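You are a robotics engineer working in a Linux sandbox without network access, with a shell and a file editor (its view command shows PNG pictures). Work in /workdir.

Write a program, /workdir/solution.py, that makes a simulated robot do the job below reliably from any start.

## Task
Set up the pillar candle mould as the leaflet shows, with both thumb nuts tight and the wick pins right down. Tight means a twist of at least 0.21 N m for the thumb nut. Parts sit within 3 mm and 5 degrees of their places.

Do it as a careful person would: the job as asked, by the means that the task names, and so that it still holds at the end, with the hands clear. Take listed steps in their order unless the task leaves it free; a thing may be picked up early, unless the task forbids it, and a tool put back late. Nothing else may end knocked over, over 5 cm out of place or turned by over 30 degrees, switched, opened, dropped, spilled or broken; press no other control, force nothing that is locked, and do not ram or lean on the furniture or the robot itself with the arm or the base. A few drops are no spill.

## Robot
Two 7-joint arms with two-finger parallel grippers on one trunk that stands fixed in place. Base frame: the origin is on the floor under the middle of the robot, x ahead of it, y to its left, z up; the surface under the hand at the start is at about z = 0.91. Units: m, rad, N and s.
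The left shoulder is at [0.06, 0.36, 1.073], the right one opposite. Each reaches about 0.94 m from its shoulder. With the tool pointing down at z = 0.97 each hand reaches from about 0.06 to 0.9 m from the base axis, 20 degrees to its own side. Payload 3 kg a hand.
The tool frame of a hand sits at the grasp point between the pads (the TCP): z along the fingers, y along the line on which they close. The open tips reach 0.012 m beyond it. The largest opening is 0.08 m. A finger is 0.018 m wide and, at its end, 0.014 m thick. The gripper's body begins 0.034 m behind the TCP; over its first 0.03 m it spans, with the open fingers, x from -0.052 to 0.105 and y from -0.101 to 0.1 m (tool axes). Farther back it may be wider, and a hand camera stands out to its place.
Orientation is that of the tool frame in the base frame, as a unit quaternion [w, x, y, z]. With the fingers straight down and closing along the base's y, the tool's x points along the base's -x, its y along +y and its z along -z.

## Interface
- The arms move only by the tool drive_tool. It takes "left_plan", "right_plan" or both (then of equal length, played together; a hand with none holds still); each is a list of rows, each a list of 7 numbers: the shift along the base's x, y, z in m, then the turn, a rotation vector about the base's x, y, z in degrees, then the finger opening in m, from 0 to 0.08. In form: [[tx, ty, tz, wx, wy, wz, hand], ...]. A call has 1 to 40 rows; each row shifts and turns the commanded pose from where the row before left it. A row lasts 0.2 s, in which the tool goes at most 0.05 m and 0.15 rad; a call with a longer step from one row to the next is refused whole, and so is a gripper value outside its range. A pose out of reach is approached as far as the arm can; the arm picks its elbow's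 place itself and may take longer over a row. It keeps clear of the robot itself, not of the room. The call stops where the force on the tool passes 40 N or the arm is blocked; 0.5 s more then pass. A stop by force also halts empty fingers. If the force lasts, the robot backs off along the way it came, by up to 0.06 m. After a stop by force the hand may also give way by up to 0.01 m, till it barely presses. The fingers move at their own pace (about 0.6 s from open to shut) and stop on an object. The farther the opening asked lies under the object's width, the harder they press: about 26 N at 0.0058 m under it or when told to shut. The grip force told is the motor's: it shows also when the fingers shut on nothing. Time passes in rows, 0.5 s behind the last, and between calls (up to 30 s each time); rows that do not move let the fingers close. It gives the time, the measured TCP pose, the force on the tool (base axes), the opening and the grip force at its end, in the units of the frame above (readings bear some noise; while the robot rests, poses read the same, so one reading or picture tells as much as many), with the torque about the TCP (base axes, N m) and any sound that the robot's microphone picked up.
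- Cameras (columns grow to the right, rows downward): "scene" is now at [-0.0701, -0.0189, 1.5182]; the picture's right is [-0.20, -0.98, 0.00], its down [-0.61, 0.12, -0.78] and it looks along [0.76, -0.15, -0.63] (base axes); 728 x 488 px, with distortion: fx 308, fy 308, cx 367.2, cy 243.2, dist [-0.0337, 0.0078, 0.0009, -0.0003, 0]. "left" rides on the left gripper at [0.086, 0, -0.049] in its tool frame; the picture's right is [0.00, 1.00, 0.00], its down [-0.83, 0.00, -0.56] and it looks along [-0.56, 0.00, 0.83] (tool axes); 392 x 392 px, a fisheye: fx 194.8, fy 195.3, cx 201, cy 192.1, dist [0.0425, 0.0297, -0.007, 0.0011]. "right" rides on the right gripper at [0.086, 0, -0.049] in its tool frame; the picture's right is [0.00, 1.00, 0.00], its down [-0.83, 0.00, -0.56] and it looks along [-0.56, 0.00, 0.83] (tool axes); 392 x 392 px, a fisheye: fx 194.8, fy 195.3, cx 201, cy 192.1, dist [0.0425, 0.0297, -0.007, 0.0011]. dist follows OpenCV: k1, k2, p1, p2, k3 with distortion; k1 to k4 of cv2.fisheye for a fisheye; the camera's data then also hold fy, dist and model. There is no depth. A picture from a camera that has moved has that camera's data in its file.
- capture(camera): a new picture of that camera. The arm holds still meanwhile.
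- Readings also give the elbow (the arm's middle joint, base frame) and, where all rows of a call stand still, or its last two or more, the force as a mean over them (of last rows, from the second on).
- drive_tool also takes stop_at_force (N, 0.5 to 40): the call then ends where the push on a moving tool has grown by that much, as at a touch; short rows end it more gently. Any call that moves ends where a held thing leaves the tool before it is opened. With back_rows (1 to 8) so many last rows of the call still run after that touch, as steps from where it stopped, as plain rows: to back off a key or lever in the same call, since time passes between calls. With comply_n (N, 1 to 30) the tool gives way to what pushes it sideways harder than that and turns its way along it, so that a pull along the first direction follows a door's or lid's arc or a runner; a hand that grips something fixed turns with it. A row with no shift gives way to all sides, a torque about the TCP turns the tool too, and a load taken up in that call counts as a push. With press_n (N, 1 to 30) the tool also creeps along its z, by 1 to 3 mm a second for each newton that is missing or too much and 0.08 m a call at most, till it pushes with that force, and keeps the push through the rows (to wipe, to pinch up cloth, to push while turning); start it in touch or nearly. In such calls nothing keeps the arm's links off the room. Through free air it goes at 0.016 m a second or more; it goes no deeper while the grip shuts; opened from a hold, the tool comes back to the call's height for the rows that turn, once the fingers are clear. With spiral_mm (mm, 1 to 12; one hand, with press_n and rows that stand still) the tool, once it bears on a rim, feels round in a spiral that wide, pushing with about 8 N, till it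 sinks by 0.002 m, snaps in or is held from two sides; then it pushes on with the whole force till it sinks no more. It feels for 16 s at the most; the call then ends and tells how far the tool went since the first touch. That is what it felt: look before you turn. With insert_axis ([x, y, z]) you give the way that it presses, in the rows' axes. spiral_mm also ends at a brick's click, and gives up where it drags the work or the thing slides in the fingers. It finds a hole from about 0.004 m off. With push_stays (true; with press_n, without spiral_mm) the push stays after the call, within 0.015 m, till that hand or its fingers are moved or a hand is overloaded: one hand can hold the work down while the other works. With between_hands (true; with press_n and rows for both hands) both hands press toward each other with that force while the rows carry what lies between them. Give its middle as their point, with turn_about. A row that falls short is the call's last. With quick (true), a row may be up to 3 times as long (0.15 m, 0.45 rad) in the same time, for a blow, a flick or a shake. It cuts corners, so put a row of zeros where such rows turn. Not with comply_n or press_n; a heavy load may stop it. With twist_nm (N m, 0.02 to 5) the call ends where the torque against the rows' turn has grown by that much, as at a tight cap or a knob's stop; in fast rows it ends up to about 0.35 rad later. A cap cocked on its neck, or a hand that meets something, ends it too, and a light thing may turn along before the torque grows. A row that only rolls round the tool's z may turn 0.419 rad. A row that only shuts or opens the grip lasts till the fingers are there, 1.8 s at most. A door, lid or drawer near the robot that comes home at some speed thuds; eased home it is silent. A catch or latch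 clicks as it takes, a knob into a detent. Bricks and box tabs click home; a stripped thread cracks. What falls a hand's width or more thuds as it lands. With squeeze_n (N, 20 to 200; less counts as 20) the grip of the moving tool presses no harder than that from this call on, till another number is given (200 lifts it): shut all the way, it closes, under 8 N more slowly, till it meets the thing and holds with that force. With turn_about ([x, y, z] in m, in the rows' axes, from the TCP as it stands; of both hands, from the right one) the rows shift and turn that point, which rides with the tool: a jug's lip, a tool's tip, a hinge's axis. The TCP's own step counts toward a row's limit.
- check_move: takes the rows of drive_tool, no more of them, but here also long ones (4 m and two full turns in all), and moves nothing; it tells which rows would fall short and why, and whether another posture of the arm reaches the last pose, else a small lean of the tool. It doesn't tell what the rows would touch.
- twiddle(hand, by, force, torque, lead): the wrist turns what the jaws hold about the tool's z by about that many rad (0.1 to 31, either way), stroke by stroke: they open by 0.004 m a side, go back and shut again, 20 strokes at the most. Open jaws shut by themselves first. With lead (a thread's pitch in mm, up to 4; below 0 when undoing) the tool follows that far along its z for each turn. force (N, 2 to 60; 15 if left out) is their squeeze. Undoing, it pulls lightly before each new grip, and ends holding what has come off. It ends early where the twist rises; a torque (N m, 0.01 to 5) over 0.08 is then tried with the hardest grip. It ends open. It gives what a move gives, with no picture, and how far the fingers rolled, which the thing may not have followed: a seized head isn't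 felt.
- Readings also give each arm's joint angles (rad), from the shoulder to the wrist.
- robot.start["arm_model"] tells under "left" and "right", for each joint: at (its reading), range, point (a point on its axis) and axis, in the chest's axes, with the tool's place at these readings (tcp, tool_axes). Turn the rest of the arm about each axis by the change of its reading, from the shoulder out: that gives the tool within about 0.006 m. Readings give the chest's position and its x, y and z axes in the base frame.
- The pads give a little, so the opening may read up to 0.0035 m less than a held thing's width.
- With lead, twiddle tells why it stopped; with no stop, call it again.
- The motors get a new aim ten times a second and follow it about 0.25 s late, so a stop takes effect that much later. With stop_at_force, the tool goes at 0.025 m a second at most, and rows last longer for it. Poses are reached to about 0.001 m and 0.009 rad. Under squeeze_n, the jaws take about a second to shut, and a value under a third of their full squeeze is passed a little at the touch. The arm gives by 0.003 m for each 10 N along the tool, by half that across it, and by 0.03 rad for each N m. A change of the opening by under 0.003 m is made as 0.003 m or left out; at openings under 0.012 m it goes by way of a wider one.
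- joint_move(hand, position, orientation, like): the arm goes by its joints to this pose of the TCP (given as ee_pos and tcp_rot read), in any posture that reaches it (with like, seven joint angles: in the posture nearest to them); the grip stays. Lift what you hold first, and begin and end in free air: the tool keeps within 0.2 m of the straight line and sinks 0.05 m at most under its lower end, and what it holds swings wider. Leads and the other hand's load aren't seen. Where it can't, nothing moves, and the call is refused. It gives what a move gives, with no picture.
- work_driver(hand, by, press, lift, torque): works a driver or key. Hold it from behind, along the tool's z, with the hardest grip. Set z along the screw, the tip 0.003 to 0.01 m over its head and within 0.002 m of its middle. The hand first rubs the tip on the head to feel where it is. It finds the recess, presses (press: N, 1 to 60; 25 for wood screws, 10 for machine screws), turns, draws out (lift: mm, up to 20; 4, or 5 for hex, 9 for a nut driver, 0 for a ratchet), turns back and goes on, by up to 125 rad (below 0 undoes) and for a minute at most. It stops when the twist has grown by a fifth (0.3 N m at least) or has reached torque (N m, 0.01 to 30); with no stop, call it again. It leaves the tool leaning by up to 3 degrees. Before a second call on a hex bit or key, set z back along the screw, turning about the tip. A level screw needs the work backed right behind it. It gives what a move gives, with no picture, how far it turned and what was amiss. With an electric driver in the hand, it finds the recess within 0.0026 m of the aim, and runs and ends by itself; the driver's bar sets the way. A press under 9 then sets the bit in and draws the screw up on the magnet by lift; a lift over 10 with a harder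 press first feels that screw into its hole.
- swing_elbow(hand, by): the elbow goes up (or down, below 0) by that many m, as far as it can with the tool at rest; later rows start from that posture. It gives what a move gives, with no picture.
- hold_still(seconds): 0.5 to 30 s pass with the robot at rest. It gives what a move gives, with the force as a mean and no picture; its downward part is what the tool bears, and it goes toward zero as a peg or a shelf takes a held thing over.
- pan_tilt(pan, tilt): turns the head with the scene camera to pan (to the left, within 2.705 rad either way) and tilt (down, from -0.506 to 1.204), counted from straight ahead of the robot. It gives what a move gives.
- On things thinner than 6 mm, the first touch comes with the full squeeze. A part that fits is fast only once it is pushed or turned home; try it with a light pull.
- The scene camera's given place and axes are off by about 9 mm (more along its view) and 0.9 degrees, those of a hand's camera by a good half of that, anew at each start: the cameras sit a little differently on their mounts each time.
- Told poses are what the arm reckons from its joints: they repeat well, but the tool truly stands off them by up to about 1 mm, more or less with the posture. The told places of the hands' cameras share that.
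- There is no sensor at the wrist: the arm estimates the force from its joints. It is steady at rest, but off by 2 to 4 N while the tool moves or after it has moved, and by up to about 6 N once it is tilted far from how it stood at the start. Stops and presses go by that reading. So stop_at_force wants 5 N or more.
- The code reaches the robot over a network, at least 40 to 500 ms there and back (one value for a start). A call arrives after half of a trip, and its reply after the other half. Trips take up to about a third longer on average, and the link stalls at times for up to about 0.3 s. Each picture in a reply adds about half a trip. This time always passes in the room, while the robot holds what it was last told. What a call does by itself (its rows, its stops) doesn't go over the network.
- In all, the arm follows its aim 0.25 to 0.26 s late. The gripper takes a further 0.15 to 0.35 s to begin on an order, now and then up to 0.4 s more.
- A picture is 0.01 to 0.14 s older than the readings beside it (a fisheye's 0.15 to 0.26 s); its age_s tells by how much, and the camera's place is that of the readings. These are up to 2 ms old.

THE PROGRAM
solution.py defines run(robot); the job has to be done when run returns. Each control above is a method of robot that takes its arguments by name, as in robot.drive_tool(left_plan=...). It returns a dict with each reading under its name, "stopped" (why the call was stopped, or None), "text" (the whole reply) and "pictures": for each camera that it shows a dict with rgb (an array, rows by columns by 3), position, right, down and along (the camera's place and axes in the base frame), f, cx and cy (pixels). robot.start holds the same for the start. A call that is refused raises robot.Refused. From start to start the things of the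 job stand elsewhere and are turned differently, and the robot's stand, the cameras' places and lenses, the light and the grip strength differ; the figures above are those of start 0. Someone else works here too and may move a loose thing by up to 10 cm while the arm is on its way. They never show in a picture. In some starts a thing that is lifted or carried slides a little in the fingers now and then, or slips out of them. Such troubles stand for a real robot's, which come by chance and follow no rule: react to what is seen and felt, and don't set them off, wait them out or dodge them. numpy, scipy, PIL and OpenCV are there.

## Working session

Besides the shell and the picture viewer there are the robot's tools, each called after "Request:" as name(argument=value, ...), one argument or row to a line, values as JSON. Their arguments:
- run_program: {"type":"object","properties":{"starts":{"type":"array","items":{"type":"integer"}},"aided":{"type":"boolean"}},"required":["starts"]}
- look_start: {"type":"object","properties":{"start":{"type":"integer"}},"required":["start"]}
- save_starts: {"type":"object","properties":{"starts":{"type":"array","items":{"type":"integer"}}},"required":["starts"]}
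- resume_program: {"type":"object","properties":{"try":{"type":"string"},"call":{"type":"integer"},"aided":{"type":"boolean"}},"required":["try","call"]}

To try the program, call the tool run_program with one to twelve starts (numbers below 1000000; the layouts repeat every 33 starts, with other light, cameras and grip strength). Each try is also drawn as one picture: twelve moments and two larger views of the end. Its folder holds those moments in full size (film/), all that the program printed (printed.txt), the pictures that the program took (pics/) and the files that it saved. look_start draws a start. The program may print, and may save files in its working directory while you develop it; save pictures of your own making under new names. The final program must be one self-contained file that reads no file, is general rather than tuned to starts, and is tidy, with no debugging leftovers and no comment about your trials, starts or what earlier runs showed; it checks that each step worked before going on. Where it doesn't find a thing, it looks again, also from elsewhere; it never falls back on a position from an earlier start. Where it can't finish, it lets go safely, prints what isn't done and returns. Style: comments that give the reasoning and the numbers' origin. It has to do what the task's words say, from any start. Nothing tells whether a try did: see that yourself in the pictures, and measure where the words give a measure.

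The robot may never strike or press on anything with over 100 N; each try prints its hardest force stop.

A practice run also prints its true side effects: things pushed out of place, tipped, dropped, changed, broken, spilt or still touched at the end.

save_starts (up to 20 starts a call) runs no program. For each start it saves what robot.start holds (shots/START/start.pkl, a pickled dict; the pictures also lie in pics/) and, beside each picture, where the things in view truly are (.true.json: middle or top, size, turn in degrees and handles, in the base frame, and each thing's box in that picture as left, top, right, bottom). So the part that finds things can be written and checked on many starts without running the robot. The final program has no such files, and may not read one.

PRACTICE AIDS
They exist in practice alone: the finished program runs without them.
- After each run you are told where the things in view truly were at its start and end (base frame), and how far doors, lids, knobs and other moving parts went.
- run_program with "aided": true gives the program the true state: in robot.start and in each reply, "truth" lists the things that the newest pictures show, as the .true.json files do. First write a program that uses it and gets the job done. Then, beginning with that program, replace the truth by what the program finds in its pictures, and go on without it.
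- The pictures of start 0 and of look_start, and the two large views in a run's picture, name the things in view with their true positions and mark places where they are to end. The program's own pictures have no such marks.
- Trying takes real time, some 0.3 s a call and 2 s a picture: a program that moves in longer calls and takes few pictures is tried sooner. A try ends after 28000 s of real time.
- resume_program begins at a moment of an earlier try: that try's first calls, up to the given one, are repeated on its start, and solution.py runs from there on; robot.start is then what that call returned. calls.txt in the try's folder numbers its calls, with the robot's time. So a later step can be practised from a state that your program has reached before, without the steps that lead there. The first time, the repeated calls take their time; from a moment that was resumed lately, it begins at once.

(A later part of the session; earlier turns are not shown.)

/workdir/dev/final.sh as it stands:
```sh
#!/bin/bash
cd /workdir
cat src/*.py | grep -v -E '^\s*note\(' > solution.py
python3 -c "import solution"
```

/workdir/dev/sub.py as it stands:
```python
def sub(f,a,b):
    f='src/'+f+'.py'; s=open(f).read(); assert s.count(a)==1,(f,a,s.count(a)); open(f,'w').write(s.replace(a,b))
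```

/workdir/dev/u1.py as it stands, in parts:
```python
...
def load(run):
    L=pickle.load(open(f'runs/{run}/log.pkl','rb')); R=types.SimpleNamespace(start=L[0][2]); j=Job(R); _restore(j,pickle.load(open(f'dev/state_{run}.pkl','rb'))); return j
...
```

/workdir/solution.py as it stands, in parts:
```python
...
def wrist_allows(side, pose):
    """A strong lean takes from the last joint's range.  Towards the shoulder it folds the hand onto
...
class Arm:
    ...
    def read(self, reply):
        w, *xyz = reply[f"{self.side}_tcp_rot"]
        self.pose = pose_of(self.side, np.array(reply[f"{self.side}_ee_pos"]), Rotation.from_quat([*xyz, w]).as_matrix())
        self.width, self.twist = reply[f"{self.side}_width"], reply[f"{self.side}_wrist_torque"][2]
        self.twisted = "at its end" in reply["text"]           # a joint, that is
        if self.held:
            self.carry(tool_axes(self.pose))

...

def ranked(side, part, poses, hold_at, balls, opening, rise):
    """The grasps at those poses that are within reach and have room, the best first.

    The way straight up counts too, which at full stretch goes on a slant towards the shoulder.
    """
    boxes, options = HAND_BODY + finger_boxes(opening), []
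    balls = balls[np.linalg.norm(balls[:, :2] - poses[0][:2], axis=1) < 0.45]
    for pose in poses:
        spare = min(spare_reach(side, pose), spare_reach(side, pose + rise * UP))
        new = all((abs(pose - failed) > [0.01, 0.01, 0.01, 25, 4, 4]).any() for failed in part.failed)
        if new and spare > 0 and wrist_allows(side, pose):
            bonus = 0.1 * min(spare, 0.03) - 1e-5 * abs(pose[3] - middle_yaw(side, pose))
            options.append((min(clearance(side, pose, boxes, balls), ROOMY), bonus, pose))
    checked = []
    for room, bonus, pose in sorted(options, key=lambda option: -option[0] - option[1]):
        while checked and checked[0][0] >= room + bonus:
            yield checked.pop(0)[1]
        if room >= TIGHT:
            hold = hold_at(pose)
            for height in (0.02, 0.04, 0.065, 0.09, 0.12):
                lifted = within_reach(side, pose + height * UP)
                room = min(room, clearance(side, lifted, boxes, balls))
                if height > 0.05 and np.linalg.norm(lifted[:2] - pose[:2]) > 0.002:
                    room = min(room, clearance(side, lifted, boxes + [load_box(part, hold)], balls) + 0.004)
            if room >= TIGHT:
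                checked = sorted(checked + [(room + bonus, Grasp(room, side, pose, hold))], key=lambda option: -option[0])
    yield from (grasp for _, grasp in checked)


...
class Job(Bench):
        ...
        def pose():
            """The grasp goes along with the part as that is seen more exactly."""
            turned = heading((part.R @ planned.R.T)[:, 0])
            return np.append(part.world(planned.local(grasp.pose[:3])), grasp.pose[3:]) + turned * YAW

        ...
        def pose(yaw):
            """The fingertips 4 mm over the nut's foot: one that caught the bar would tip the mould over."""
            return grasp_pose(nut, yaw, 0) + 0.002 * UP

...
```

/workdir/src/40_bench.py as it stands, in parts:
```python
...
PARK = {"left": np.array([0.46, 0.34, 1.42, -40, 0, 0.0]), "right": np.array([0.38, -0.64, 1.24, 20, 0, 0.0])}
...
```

Request:
run_program(
  starts=[292,104,110,112],
  aided=true,
)

```text
start 292: the program ran to its end; ended at 735 s after 344 calls; force stops 0; side effects: none; picture: runs/053_start292/film.png
truly, at the start (base frame, m): mould plate middle [0.688, -0.187, 0.978], turned -91.0 degrees; red silicone cone middle [0.84, 0.161, 0.922], turned 42.0 degrees; narrow mould tube middle [0.857, 0.079, 0.95], turned 106.0 degrees; yellow silicone cone middle [0.794, -0.055, 0.922], turned 169.0 degrees; medium mould tube middle [0.544, 0.115, 0.95], turned -114.0 degrees; blue silicone cone middle [0.551, 0.012, 0.922], turned -72.0 degrees; wide mould tube middle [0.671, 0.062, 0.95], turned 130.0 degrees; clamp bar middle [0.554, -0.177, 0.916], turned -102.0 degrees; wick pin middle [0.693, -0.418, 0.977], turned -17.0 degrees; wick pin middle [0.679, -0.465, 0.977], turned -17.0 degrees; wick pin middle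 [0.666, -0.506, 0.977], turned -17.0 degrees; thumb nut middle [0.551, -0.36, 0.917], turned -18.0 degrees; thumb nut middle [0.581, -0.483, 0.917], turned -77.0 degrees; pin holder middle [0.679, -0.464, 0.932], turned -107.0 degrees
truly, at the end (base frame, m): mould plate middle [0.688, -0.187, 0.978], turned -91.0 degrees; red silicone cone middle [0.84, 0.161, 0.922], turned 42.0 degrees; narrow mould tube middle [0.857, 0.079, 0.95], turned 106.0 degrees; yellow silicone cone middle [0.794, -0.055, 0.922], turned 169.0 degrees; medium mould tube middle [0.545, 0.143, 0.95], turned -112.0 degrees; blue silicone cone middle [0.534, -0.03, 0.922], turned -119.0 degrees; wide mould tube middle [0.671, 0.062, 0.95], turned 130.0 degrees; clamp bar middle [0.586, -0.222, 0.916], turned -96.0 degrees; wick pin middle [0.693, -0.418, 0.977], turned -17.0 degrees; wick pin middle [0.679, -0.465, 0.977], turned -17.0 degrees; wick pin middle [0.666, -0.506, 0.977], turned -17.0 degrees; thumb nut middle [0.551, -0.36, 0.917], turned -18.0 degrees; thumb nut middle [0.558, -0.458, 0.917], turned -92.0 degrees
truly, parts that move: sink unit cupboard door turns from 0 (shut) to 94 (open) degrees: 0 at the start, 0 to 0 on the way, 0 at the end
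wide cone tilts [180, 90, 0]
nut tilts [180, 90, 0]
Stopping: practice over.
Not done: narrow cone, medium cone, wide cone, narrow tube, medium tube, wide tube, bar, nut, nut, pin, pin, pin, tightening the nuts

start 104: the program ran to its end; ended at 806 s after 354 calls; force stops 0; side effects: none; picture: runs/053_start104/film.png
truly, at the start (base frame, m): mould plate middle [0.691, -0.153, 0.978], turned 90.0 degrees; red silicone cone middle [0.762, 0.054, 0.922], turned -12.0 degrees; narrow mould tube middle [0.598, 0.104, 0.95], turned -140.0 degrees; yellow silicone cone middle [0.841, 0.078, 0.922], turned 81.0 degrees; medium mould tube middle [0.784, -0.101, 0.95], turned 65.0 degrees; blue silicone cone middle [0.578, 0.012, 0.922], turned 64.0 degrees; wide mould tube middle [0.737, 0.129, 0.95], turned -85.0 degrees; clamp bar middle [0.531, -0.192, 0.916], turned -83.0 degrees; wick pin middle [0.701, -0.391, 0.977], turned -17.0 degrees; wick pin middle [0.687, -0.439, 0.977], turned -17.0 degrees; wick pin middle [0.674, -0.479, 0.977], turned -17.0 degrees; thumb nut middle [0.668, -0.321, 0.917], turned 32.0 degrees; thumb nut middle [0.561, -0.466, 0.917], turned -111.0 degrees; pin holder middle [0.687, -0.437, 0.932], turned -107.0 degrees
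truly, at the end (base frame, m): mould plate middle [0.691, -0.153, 0.978], turned 90.0 degrees; red silicone cone middle [0.762, 0.054, 0.922], turned -12.0 degrees; narrow mould tube middle [0.598, 0.104, 0.95], turned -140.0 degrees; yellow silicone cone middle [0.841, 0.078, 0.922], turned 81.0 degrees; medium mould tube middle [0.784, -0.101, 0.95], turned 65.0 degrees; blue silicone cone middle [0.552, 0.019, 0.922], turned 35.0 degrees; wide mould tube middle [0.737, 0.129, 0.95], turned -85.0 degrees; clamp bar middle [0.531, -0.192, 0.916], turned -83.0 degrees; wick pin middle [0.701, -0.391, 0.977], turned -17.0 degrees; wick pin middle [0.687, -0.439, 0.977], turned -17.0 degrees; wick pin middle [0.674, -0.479, 0.977], turned -17.0 degrees; thumb nut middle [0.668, -0.321, 0.917], turned 32.0 degrees; thumb nut middle [0.559, -0.411, 0.917], turned -102.0 degrees
truly, parts that move: sink unit cupboard door turns from 0 (shut) to 94 (open) degrees: 0 at the start, 0 to 0 on the way, 0 at the end
wide cone tilts [180, 90, 0]
nut tilts [180, 90, 0]
Stopping: practice over.
Not done: narrow cone, medium cone, wide cone, narrow tube, medium tube, wide tube, bar, nut, nut, pin, pin, pin, tightening the nuts

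start 110: the program ran to its end; ended at 775 s after 310 calls; force stops 0; side effects: none; picture: runs/053_start110/film.png
truly, at the start (base frame, m): mould plate middle [0.685, -0.192, 0.978], turned -90.0 degrees; red silicone cone middle [0.762, -0.017, 0.922], turned -120.0 degrees; narrow mould tube middle [0.781, -0.097, 0.95], turned 97.0 degrees; yellow silicone cone middle [0.576, -0.117, 0.922], turned -168.0 degrees; medium mould tube middle [0.579, 0.14, 0.95], turned 66.0 degrees; blue silicone cone middle [0.595, 0.03, 0.922], turned -62.0 degrees; wide mould tube middle [0.692, 0.064, 0.95], turned -168.0 degrees; clamp bar middle [0.521, -0.436, 0.916], turned 89.0 degrees; wick pin middle [0.747, -0.377, 0.977], turned -14.0 degrees; wick pin middle [0.735, -0.426, 0.977], turned -14.0 degrees; wick pin middle [0.725, -0.467, 0.977], turned -14.0 degrees; thumb nut middle [0.595, -0.225, 0.917], turned 98.0 degrees; thumb nut middle [0.636, -0.471, 0.917], turned -1.0 degrees; pin holder middle [0.735, -0.424, 0.932], turned -104.0 degrees
truly, at the end (base frame, m): mould plate middle [0.685, -0.192, 0.978], turned -90.0 degrees; red silicone cone middle [0.762, -0.017, 0.922], turned -120.0 degrees; narrow mould tube middle [0.781, -0.097, 0.95], turned 97.0 degrees; yellow silicone cone middle [0.576, -0.117, 0.922], turned -168.0 degrees; medium mould tube middle [0.579, 0.14, 0.95], turned 66.0 degrees; blue silicone cone middle [0.548, 0.016, 0.922], turned 16.0 degrees; wide mould tube middle [0.692, 0.064, 0.95], turned -168.0 degrees; clamp bar middle [0.521, -0.436, 0.916], turned 89.0 degrees; wick pin middle [0.747, -0.377, 0.977], turned -14.0 degrees; wick pin middle [0.735, -0.426, 0.977], turned -14.0 degrees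; wick pin middle [0.725, -0.467, 0.977], turned -14.0 degrees; thumb nut middle [0.595, -0.225, 0.917], turned 98.0 degrees; thumb nut middle [0.569, -0.504, 0.917], turned -144.0 degrees
truly, parts that move: sink unit cupboard door turns from 0 (shut) to 94 (open) degrees: 0 at the start, 0 to 0 on the way, 0 at the end
wide cone tilts [180, 90, 0]
nut tilts [180, 90, 0]
Stopping: practice over.
Not done: narrow cone, medium cone, wide cone, narrow tube, medium tube, wide tube, bar, nut, nut, pin, pin, pin, tightening the nuts

start 112: the program ran to its end; ended at 1086 s after 463 calls; force stops 0; side effects: none; picture: runs/053_start112/film.png
truly, at the start (base frame, m): mould plate middle [0.649, -0.147, 0.978], turned -92.0 degrees; red silicone cone middle [0.763, -0.065, 0.922], turned 171.0 degrees; narrow mould tube middle [0.746, -0.227, 0.95], turned -138.0 degrees; yellow silicone cone middle [0.742, 0.135, 0.922], turned -57.0 degrees; medium mould tube middle [0.513, 0.101, 0.95], turned -140.0 degrees; blue silicone cone middle [0.545, 0.013, 0.922], turned -1.0 degrees; wide mould tube middle [0.655, 0.133, 0.95], turned 95.0 degrees; clamp bar middle [0.536, -0.154, 0.916], turned -80.0 degrees; wick pin middle [0.736, -0.352, 0.977], turned 7.0 degrees; wick pin middle [0.742, -0.402, 0.977], turned 7.0 degrees; wick pin middle [0.747, -0.444, 0.977], turned 7.0 degrees; thumb nut middle [0.565, -0.311, 0.917], turned -153.0 degrees; thumb nut middle [0.542, -0.513, 0.917], turned 91.0 degrees; pin holder middle [0.741, -0.4, 0.932], turned -83.0 degrees
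truly, at the end (base frame, m): mould plate middle [0.649, -0.147, 0.978], turned -92.0 degrees; red silicone cone middle [0.763, -0.065, 0.922], turned 171.0 degrees; narrow mould tube middle [0.746, -0.227, 0.95], turned -138.0 degrees; yellow silicone cone middle [0.742, 0.135, 0.922], turned -57.0 degrees; medium mould tube middle [0.513, 0.101, 0.95], turned -140.0 degrees; blue silicone cone middle [0.505, -0.338, 0.922], turned -170.0 degrees; wide mould tube middle [0.655, 0.133, 0.95], turned 95.0 degrees; clamp bar middle [0.537, -0.155, 0.916], turned -80.0 degrees; wick pin middle [0.736, -0.352, 0.977], turned 7.0 degrees; wick pin middle [0.742, -0.402, 0.977], turned 7.0 degrees; wick pin middle [0.747, -0.444, 0.977], turned 7.0 degrees; thumb nut middle [0.607, -0.373, 0.917], turned 15.0 degrees; thumb nut middle [0.542, -0.513, 0.917], turned 91.0 degrees
truly, parts that move: sink unit cupboard door turns from 0 (shut) to 94 (open) degrees: 0 at the start, 0 to 0 on the way, 0 at the end
wide cone tilts [180, 180, 90, 0]
nut tilts [90, 0]
Stopping: practice over.
Not done: narrow cone, medium cone, wide cone, narrow tube, medium tube, wide tube, bar, nut, nut, pin, pin, pin, tightening the nuts
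```

```bash
cd /workdir && export OMP_NUM_THREADS=1 && dev/final.sh && for r in runs/053_start*; do echo "== $r"; grep -E "MISHAP|REACH|FERRY" $r/notes.txt | cut -c1-130 | awk '{print}' | head -16; python3 - $r <<'EOF'
import pickle, sys, numpy as np
log = pickle.load(open(sys.argv[1] + '/log.pkl', 'rb'))
last = False; out = []
for name, kw, o in log:
    if 'right_ee_pos' not in o: continue
    at = np.linalg.norm(np.array(o['right_ee_pos']) - [0.38, -0.64, 1.24]) < 0.02
    if at and not last: out.append((np.round(o['right_joint angles'], 1).tolist(), np.round(o['right_elbow'], 2).tolist()))
    last = at
print(*out, sep='\n')
EOF
done
```

```text
== runs/053_start104
  59.7 #27 FERRY wide cone right [0.5747,0.0118,0.9318,176.6736,50.,0.] 0.007439 to [0.5674,0.,0.939] 90 0
 157.2 #69 FERRY wide cone right [0.5596,-0.0006,0.9449,180.6318,10.,0.] 0.003338 to [0.5474,0.0126,0.9435] 140 -45
 256.3 #110 FERRY wide cone left [0.5485,0.0081,0.9305,-80.4569,50.,0.] 0.006087 to [0.5366,0.016,0.9387] 90 -2.842e-14
 356.3 #152 FERRY wide cone left [0.5441,0.0191,0.945,-179.994,0.,0.] 0.009362 to [0.5481,0.0171,0.926] 35 -165
 428.1 #183 stop None REACH
 429.0 #184 stop None REACH
 434.4 #185 MISHAP the hand did not get where it was sent
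 452.9 #193 FERRY nut right [0.5605,-0.4636,0.9266,96.9899,50.,0.] 0.002239 to [0.5682,-0.4273,0.9239] 82.5 30
 541.5 #233 FERRY nut right [0.5584,-0.4285,0.9303,28.4956,20.,0.] -0.0001946 to [0.565,-0.4291,0.9308] 142.5 30
 626.6 #273 FERRY nut right [0.5602,-0.4321,0.9264,33.0176,-30.,0.] 0.009658 to [0.56,-0.4226,0.9286] 97.5 90
 712.7 #312 FERRY nut right [0.5606,-0.433,0.9301,89.7747,-25.,0.] -0.001105 to [0.56,-0.4131,0.9136] 17.5 90
([-0.2, -0.5, -0.4, 2.1, -0.2, 1.5, -0.9], [-0.02, -0.38, 1.39])
([0.5, -0.8, -0.8, 2.0, -0.6, 1.7, -0.6], [-0.06, -0.51, 1.34])
([-0.1, -0.5, -0.5, 2.1, -0.2, 1.5, -0.8], [-0.03, -0.4, 1.38])
== runs/053_start110
  65.2 #27 FERRY wide cone right [0.5954,0.031,0.9322,65.1384,-35.,0.] 0.005054 to [0.5671,0.0141,0.9388] 90 165
 166.0 #68 FERRY wide cone left [0.5368,0.017,0.9305,-84.3928,50.,0.] 0.006087 to [0.5366,0.016,0.9389] 90 -2.842e-14
 276.2 #110 FERRY wide cone left [0.547,0.0123,0.9439,-180.2283,-35.,0.] 0.002559 to [0.5449,0.0162,0.9154] 7.5 -165
 355.5 #140 stop None REACH
 356.5 #141 stop None REACH
 362.1 #142 MISHAP the hand did not get where it was sent
 382.3 #150 FERRY nut right [0.6349,-0.4679,0.9266,118.1395,50.,0.] 0.002239 to [0.608,-0.4226,0.924] 82.5 -90
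 486.2 #190 FERRY nut right [0.6018,-0.4305,0.9301,89.6966,-25.,0.] -0.00193 to [0.6094,-0.4185,0.9317] 162.5 120
 579.2 #229 FERRY nut right [0.6087,-0.4139,0.9264,-84.915,-30.,0.] 0.009122 to [0.6033,-0.4078,0.9286] 97.5 120
 673.8 #268 FERRY nut right [0.6248,-0.4041,0.9306,119.711,-10.,0.] 0.0004125 to [0.6054,-0.4116,0.9147] 32.5 120
([0.0, -0.5, -0.6, 2.1, -0.3, 1.5, -0.8], [-0.04, -0.41, 1.38])
([0.7, -0.9, -0.9, 2.0, -0.7, 1.8, -0.4], [-0.07, -0.55, 1.3])
([0.5, -0.8, -0.8, 2.0, -0.5, 1.7, -0.6], [-0.06, -0.5, 1.34])
== runs/053_start112
  61.9 #27 FERRY wide cone right [0.5444,0.0134,0.9322,182.6269,-35.,0.] 0.004071 to [0.544,-0.4074,0.939] 90 -90
 168.2 #70 FERRY wide cone right [0.5308,-0.3964,0.9429,91.3697,50.,0.] 0.01 to [0.5446,-0.416,0.936] 175 180
 262.0 #110 FERRY wide cone right [0.5461,-0.4127,0.9305,38.4261,50.,0.] 0.006087 to [0.5366,-0.416,0.939] 90 180
 288.4 #123 MISHAP the wide cone slipped out of the fingers
 341.0 #144 FERRY wide cone right [0.5299,-0.403,0.9305,31.4294,50.,0.] 0.006087 to [0.5206,-0.4,0.9389] 90 180
 434.4 #184 FERRY wide cone right [0.5285,-0.4029,0.9446,-0.5154,-20.,0.] 0.01 to [0.544,-0.3975,0.9192] 20 -90
 530.1 #224 FERRY bar right [0.5347,-0.1509,0.9268,99.8348,45.,0.] 0.006111 to [0.518,-0.128,1.03] 90 0
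 558.1 #238 MISHAP the bar slipped out of the fingers
 610.4 #259 FERRY nut right [0.5664,-0.3139,0.9266,-73.4695,50.,0.] 0.002239 to [0.6447,-0.3598,0.9237] 82.5 60
 699.7 #299 FERRY nut right [0.638,-0.372,0.9303,61.3708,-20.,0.] 0.005137 to [0.6446,-0.3601,0.9292] 105 60
 784.5 #338 FERRY wide cone right [0.5434,-0.3989,0.9318,32.1887,50.,0.] 0.007439 to [0.5228,-0.3628,0.9389] 90 -45
 883.4 #379 FERRY nut right [0.6511,-0.3451,0.9269,34.4468,-30.,0.] 0.01 to [0.608,-0.3774,0.9259] 80 -90
 978.7 #420 FERRY nut right [0.6161,-0.3742,0.9301,91.0881,-25.,0.] -0.001508 to [0.608,-0.3651,0.9136] 17.5 -90
([-2.1, 1.3, 2.3, 2.0, -0.9, 2.1, -0.2], [-0.02, -0.64, 1.22])
== runs/053_start292
  56.7 #27 FERRY wide cone right [0.5509,0.012,0.9322,78.1543,-35.,0.] 0.005054 to [0.5351,-0.0179,0.9388] 90 165
 143.6 #68 FERRY wide cone right [0.498,-0.001,0.9305,163.9614,50.,0.] 0.006087 to [0.5046,0.,0.939] 90 0
 269.8 #120 FERRY medium tube left [0.5448,0.1152,0.9804,-71.7872,10.,0.] 0.01 to [0.544,0.144,0.91] 0 -69.05
 307.1 #142 FERRY wide cone right [0.5171,-0.0024,0.9429,-0.1074,50.,0.] 0.006897 to [0.527,-0.032,0.9146] 7.5 0
 398.7 #183 FERRY nut right [0.5804,-0.4805,0.9266,115.7117,50.,0.] 0.002239 to [0.5842,-0.4593,0.924] 82.5 30
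 483.1 #223 FERRY nut right [0.5738,-0.4647,0.9307,29.7415,0.,0.] 0.00971 to [0.5827,-0.4601,0.9322] 125 30
 564.7 #263 FERRY nut right [0.5632,-0.47,0.9264,28.8857,-30.,0.] 0.009658 to [0.5553,-0.4558,0.9286] 97.5 120
 646.3 #302 FERRY nut right [0.5612,-0.4647,0.9306,118.8592,-10.,0.] 0.001432 to [0.5587,-0.4591,0.9147] 32.5 105
([-0.1, -0.5, -0.5, 2.1, -0.2, 1.5, -0.8], [-0.03, -0.4, 1.38])
([-0.1, -0.5, -0.5, 2.1, -0.2, 1.5, -0.8], [-0.03, -0.4, 1.38])
```

View /workdir/runs/053_start112/film.png

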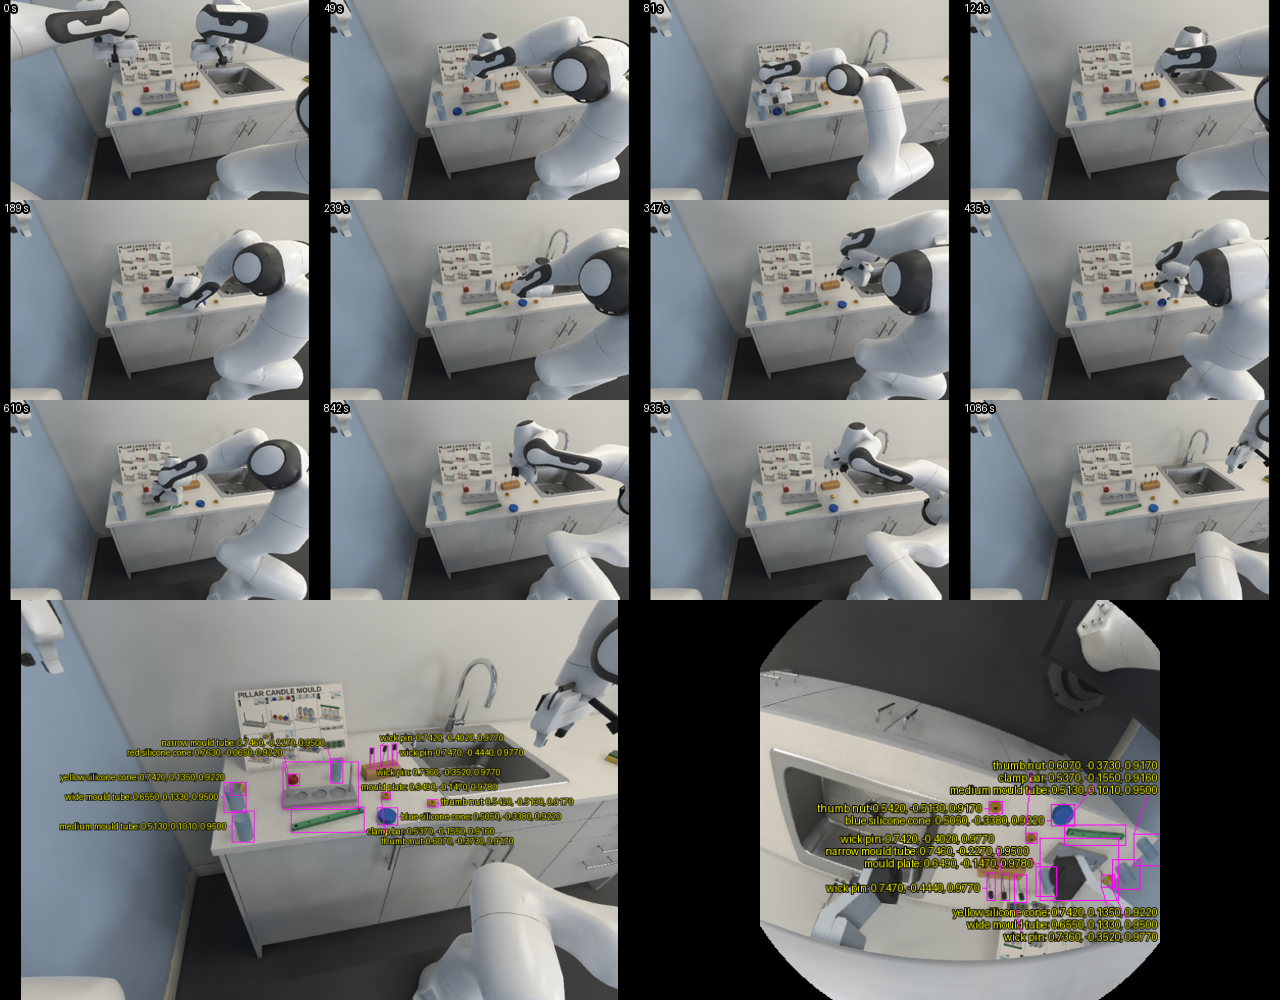

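```bash
cd /workdir && python3 - <<'EOF'
import pickle, numpy as np
for run, a, b in (('053_start104', 172, 190), ('053_start110', 128, 146)):
    log = pickle.load(open(f'runs/{run}/log.pkl', 'rb'))
    print(run)
    for i in range(a, b):
        name, kw, o = log[i]
        if name == 'capture': continue
        side = 'left' if 'left_plan' in kw or kw.get('hand') == 'left' else 'right'
        msg = [l[:170] for l in o['text'].split('\n') if 'out of reach' in l]
        print(i, name[:5], side[0], len(kw.get(side + '_plan', [])), np.round(o[side + '_ee_pos'], 2), np.round(o[side + '_joint angles'], 1), msg)
EOF
```

```text
053_start104
172 drive l 7 [0.54 0.02 0.98] [ 0.8  0.2 -0.   2.3 -1.5  0.8 -0.9] []
173 drive l 6 [0.54 0.02 1.1 ] [ 0.8 -0.   0.   2.2 -1.3  0.8 -1.2] []
174 drive l 23 [0.46 0.34 1.42] [ 0.5 -0.3 -0.3  1.4 -0.1  2.  -0.6] []
175 drive r 31 [0.54 0.02 1.13] [ 2.2 -0.4 -1.5  2.  -0.5  0.9 -2.8] []
177 drive r 15 [0.54 0.02 1.13] [ 2.8 -0.4 -1.9  1.7 -0.5  1.3 -1.4] []
179 drive r 16 [0.54 0.02 1.13] [ 2.5 -0.2 -1.8  1.9 -0.2  1.  -0.2] []
181 drive r 17 [0.54 0.02 1.13] [ 2.7 -0.5 -1.9  1.6 -0.2  1.4  1.4] []
183 drive r 40 [0.54 0.01 1.12] [ 2.9 -1.  -1.6  1.4 -0.8  1.9  0.8] ['right hand out of reach, approached as far as the arm can: row 8 (row 8: joint 1 at its end (1 is at the shoulder); short by 0.002 m and 0.14 rad)']
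184 drive r 4 [0.54 0.01 1.13] [ 2.9 -1.  -1.6  1.4 -0.8  1.9  0.8] ['right hand out of reach, approached as far as the arm can: row 1 (row 1: joint 1 at its end (1 is at the shoulder); short by 0.031 m and 0.0 rad)']
185 joint r 0 [ 0.5  -0.39  1.27] [-0.  -0.4 -0.   2.  -0.   1.5 -0.1] []
186 drive r 28 [ 0.5  -0.39  1.13] [ 0.4 -0.6 -0.5  2.5 -0.4  0.8 -2.8] []
188 drive r 15 [ 0.5  -0.39  1.13] [ 0.2 -0.4 -0.2  2.3 -0.3  1.2 -1.5] []
053_start110
128 drive l 3 [0.54 0.01 0.93] [ 1.   0.3 -0.3  2.2 -1.4  0.6 -1. ] []
129 drive l 7 [0.54 0.01 0.97] [ 1.   0.2 -0.2  2.2 -1.3  0.7 -1.1] []
130 drive l 6 [0.54 0.01 1.09] [ 1.  -0.  -0.2  2.2 -1.1  0.8 -1.4] []
131 drive l 22 [0.46 0.34 1.42] [ 0.6 -0.3 -0.4  1.4 -0.1  2.  -0.5] []
132 drive r 31 [0.54 0.01 1.13] [ 2.4 -0.8 -1.4  2.  -1.   1.1 -2.5] []
134 drive r 15 [0.54 0.02 1.13] [ 2.7 -0.5 -1.7  1.7 -0.7  1.4 -1.3] []
136 drive r 16 [0.54 0.01 1.13] [ 2.5 -0.3 -1.7  1.9 -0.3  1.1 -0.2] []
138 drive r 17 [0.54 0.02 1.13] [ 2.7 -0.5 -1.9  1.6 -0.2  1.4  1.4] []
140 drive r 40 [0.54 0.01 1.12] [ 2.9 -0.9 -1.6  1.4 -0.7  1.8  0.8] ['right hand out of reach, approached as far as the arm can: row 8 (row 8: joint 1 at its end (1 is at the shoulder); short by 0.002 m and 0.105 rad)']
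141 drive r 2 [0.54 0.01 1.13] [ 2.9 -0.9 -1.6  1.4 -0.7  1.8  0.8] ['right hand out of reach, approached as far as the arm can: row 1 (row 1: joint 1 at its end (1 is at the shoulder); short by 0.023 m and 0.0 rad)']
142 joint r 0 [ 0.39 -0.33  1.18] [ 0.  -0.7  0.1  2.5  0.   1.4  0. ] []
143 drive r 29 [ 0.4  -0.33  1.13] [ 0.7 -1.1 -0.5  2.8 -0.6  1.1 -2.7] []
145 drive r 15 [ 0.4  -0.33  1.13] [ 0.4 -0.7 -0.2  2.6 -0.3  1.3 -1.5] []
```

```bash
cd /workdir && export OMP_NUM_THREADS=1 && ls runs/*/log.pkl | wc -l && timeout 550 python3 - <<'EOF'
import pickle, glob, numpy as np
files = sorted(glob.glob('runs/*/log.pkl'))[-70:]
stat = {'old': [], 'new': []}; ends = {'old': 0, 'new': 0}
for f in files:
    try: log = pickle.load(open(f, 'rb'))
    except Exception as e: continue
    log = [(n, k, o) for n, k, o in log if 'right_ee_pos' in o]
    P = np.array([o['right_ee_pos'] for _, _, o in log]); J = np.array([o['right_joint angles'] for _, _, o in log])
    for key, park in (('old', [0.36, -0.42, 1.24]), ('new', [0.38, -0.64, 1.24])):
        at = np.linalg.norm(P - park, axis=1) < 0.015
        for i in np.nonzero(at[:-1] & ~at[1:])[0]:
            seg = J[i + 1:i + 40, 0]
            stat[key].append(seg[np.argmax(abs(seg))])
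            ends[key] += any('joint 1 at its end' in o['text'] for _, _, o in log[i + 1:i + 40])
for k, v in stat.items(): print(k, len(v), 'ends', ends[k], np.round(sorted(v), 1))
EOF
```

```text
171
old 55 ends 2 [-2.  -0.6 -0.3  0.3  0.3  0.4  0.4  0.4  0.4  0.4  0.4  0.4  0.5  0.5
  0.5  0.5  0.5  0.5  0.5  0.5  0.5  0.5  0.5  0.6  0.6  0.6  0.6  0.6
  0.6  0.6  0.7  0.7  0.7  0.7  0.7  0.7  0.7  0.7  0.7  0.7  0.8  0.8
  0.8  0.8  1.2  1.2  1.6  1.9  2.2  2.8  2.8  2.8  2.8  2.9  2.9]
new 5 ends 4 [0.6 2.9 2.9 2.9 2.9]
```

```bash
cd /workdir && export OMP_NUM_THREADS=1 && cp bak/src_050/40_bench.py src/40_bench.py && python3 - <<'EOF'
exec(open('dev/sub.py').read())
sub('50_plan', '''def ranked(side, part, poses, hold_at, balls, opening, rise):''',
'''def off_waiting_hand(side, pose):
    """The left hand reaches to where the right one waits.  Each spans 0.1 m, and a leaning one's wrist swings wider."""
    return side == "right" or np.linalg.norm((pose - PARK["right"])[:2]) > 0.2 + 0.207 * abs(np.sin(np.radians(pose[4])))


def ranked(side, part, poses, hold_at, balls, opening, rise):''')
sub('50_plan', '''if new and spare > 0 and wrist_allows(side, pose):''', '''if new and spare > 0 and wrist_allows(side, pose) and off_waiting_hand(side, pose):''')
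EOF
diff <(cat bak/src_050/*.py) <(cat src/*.py); dev/final.sh; mkdir -p bak/src_054 && cp src/*.py bak/src_054/ && cp solution.py bak/final_054.py; grep -n "note(\|traceback" solution.py
```

```text
145c145
<         self.failed = []           # poses in which the hand did not get hold of it, or did not get it to its seat
---
>         self.failed = []           # poses in which the hand did not get hold of it, or did not get it to its place
1273a1274,1278
> def off_waiting_hand(side, pose):
>     """The left hand reaches to where the right one waits.  Each spans 0.1 m, and a leaning one's wrist swings wider."""
>     return side == "right" or np.linalg.norm((pose - PARK["right"])[:2]) > 0.2 + 0.207 * abs(np.sin(np.radians(pose[4])))
> 
> 
1284c1289
<         if new and spare > 0 and wrist_allows(side, pose):
---
>         if new and spare > 0 and wrist_allows(side, pose) and off_waiting_hand(side, pose):
1404c1409
<     A pin cannot stand, and is laid down.
---
>     A pin cannot stand, and is laid down.  The farther hand has to reach across the mould, which costs 5 degrees.
1415c1420
<                 options.append((cost + 2000 * max(0.004 - take.room, 0), take, place))
---
>                 options.append((cost + 2000 * max(0.004 - take.room, 0) + 5 * sides.index(side), take, place))
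1537a1543
>         part.failed.append(pose)                   # until the hand is over it
1538a1545
>         part.failed.pop()
```

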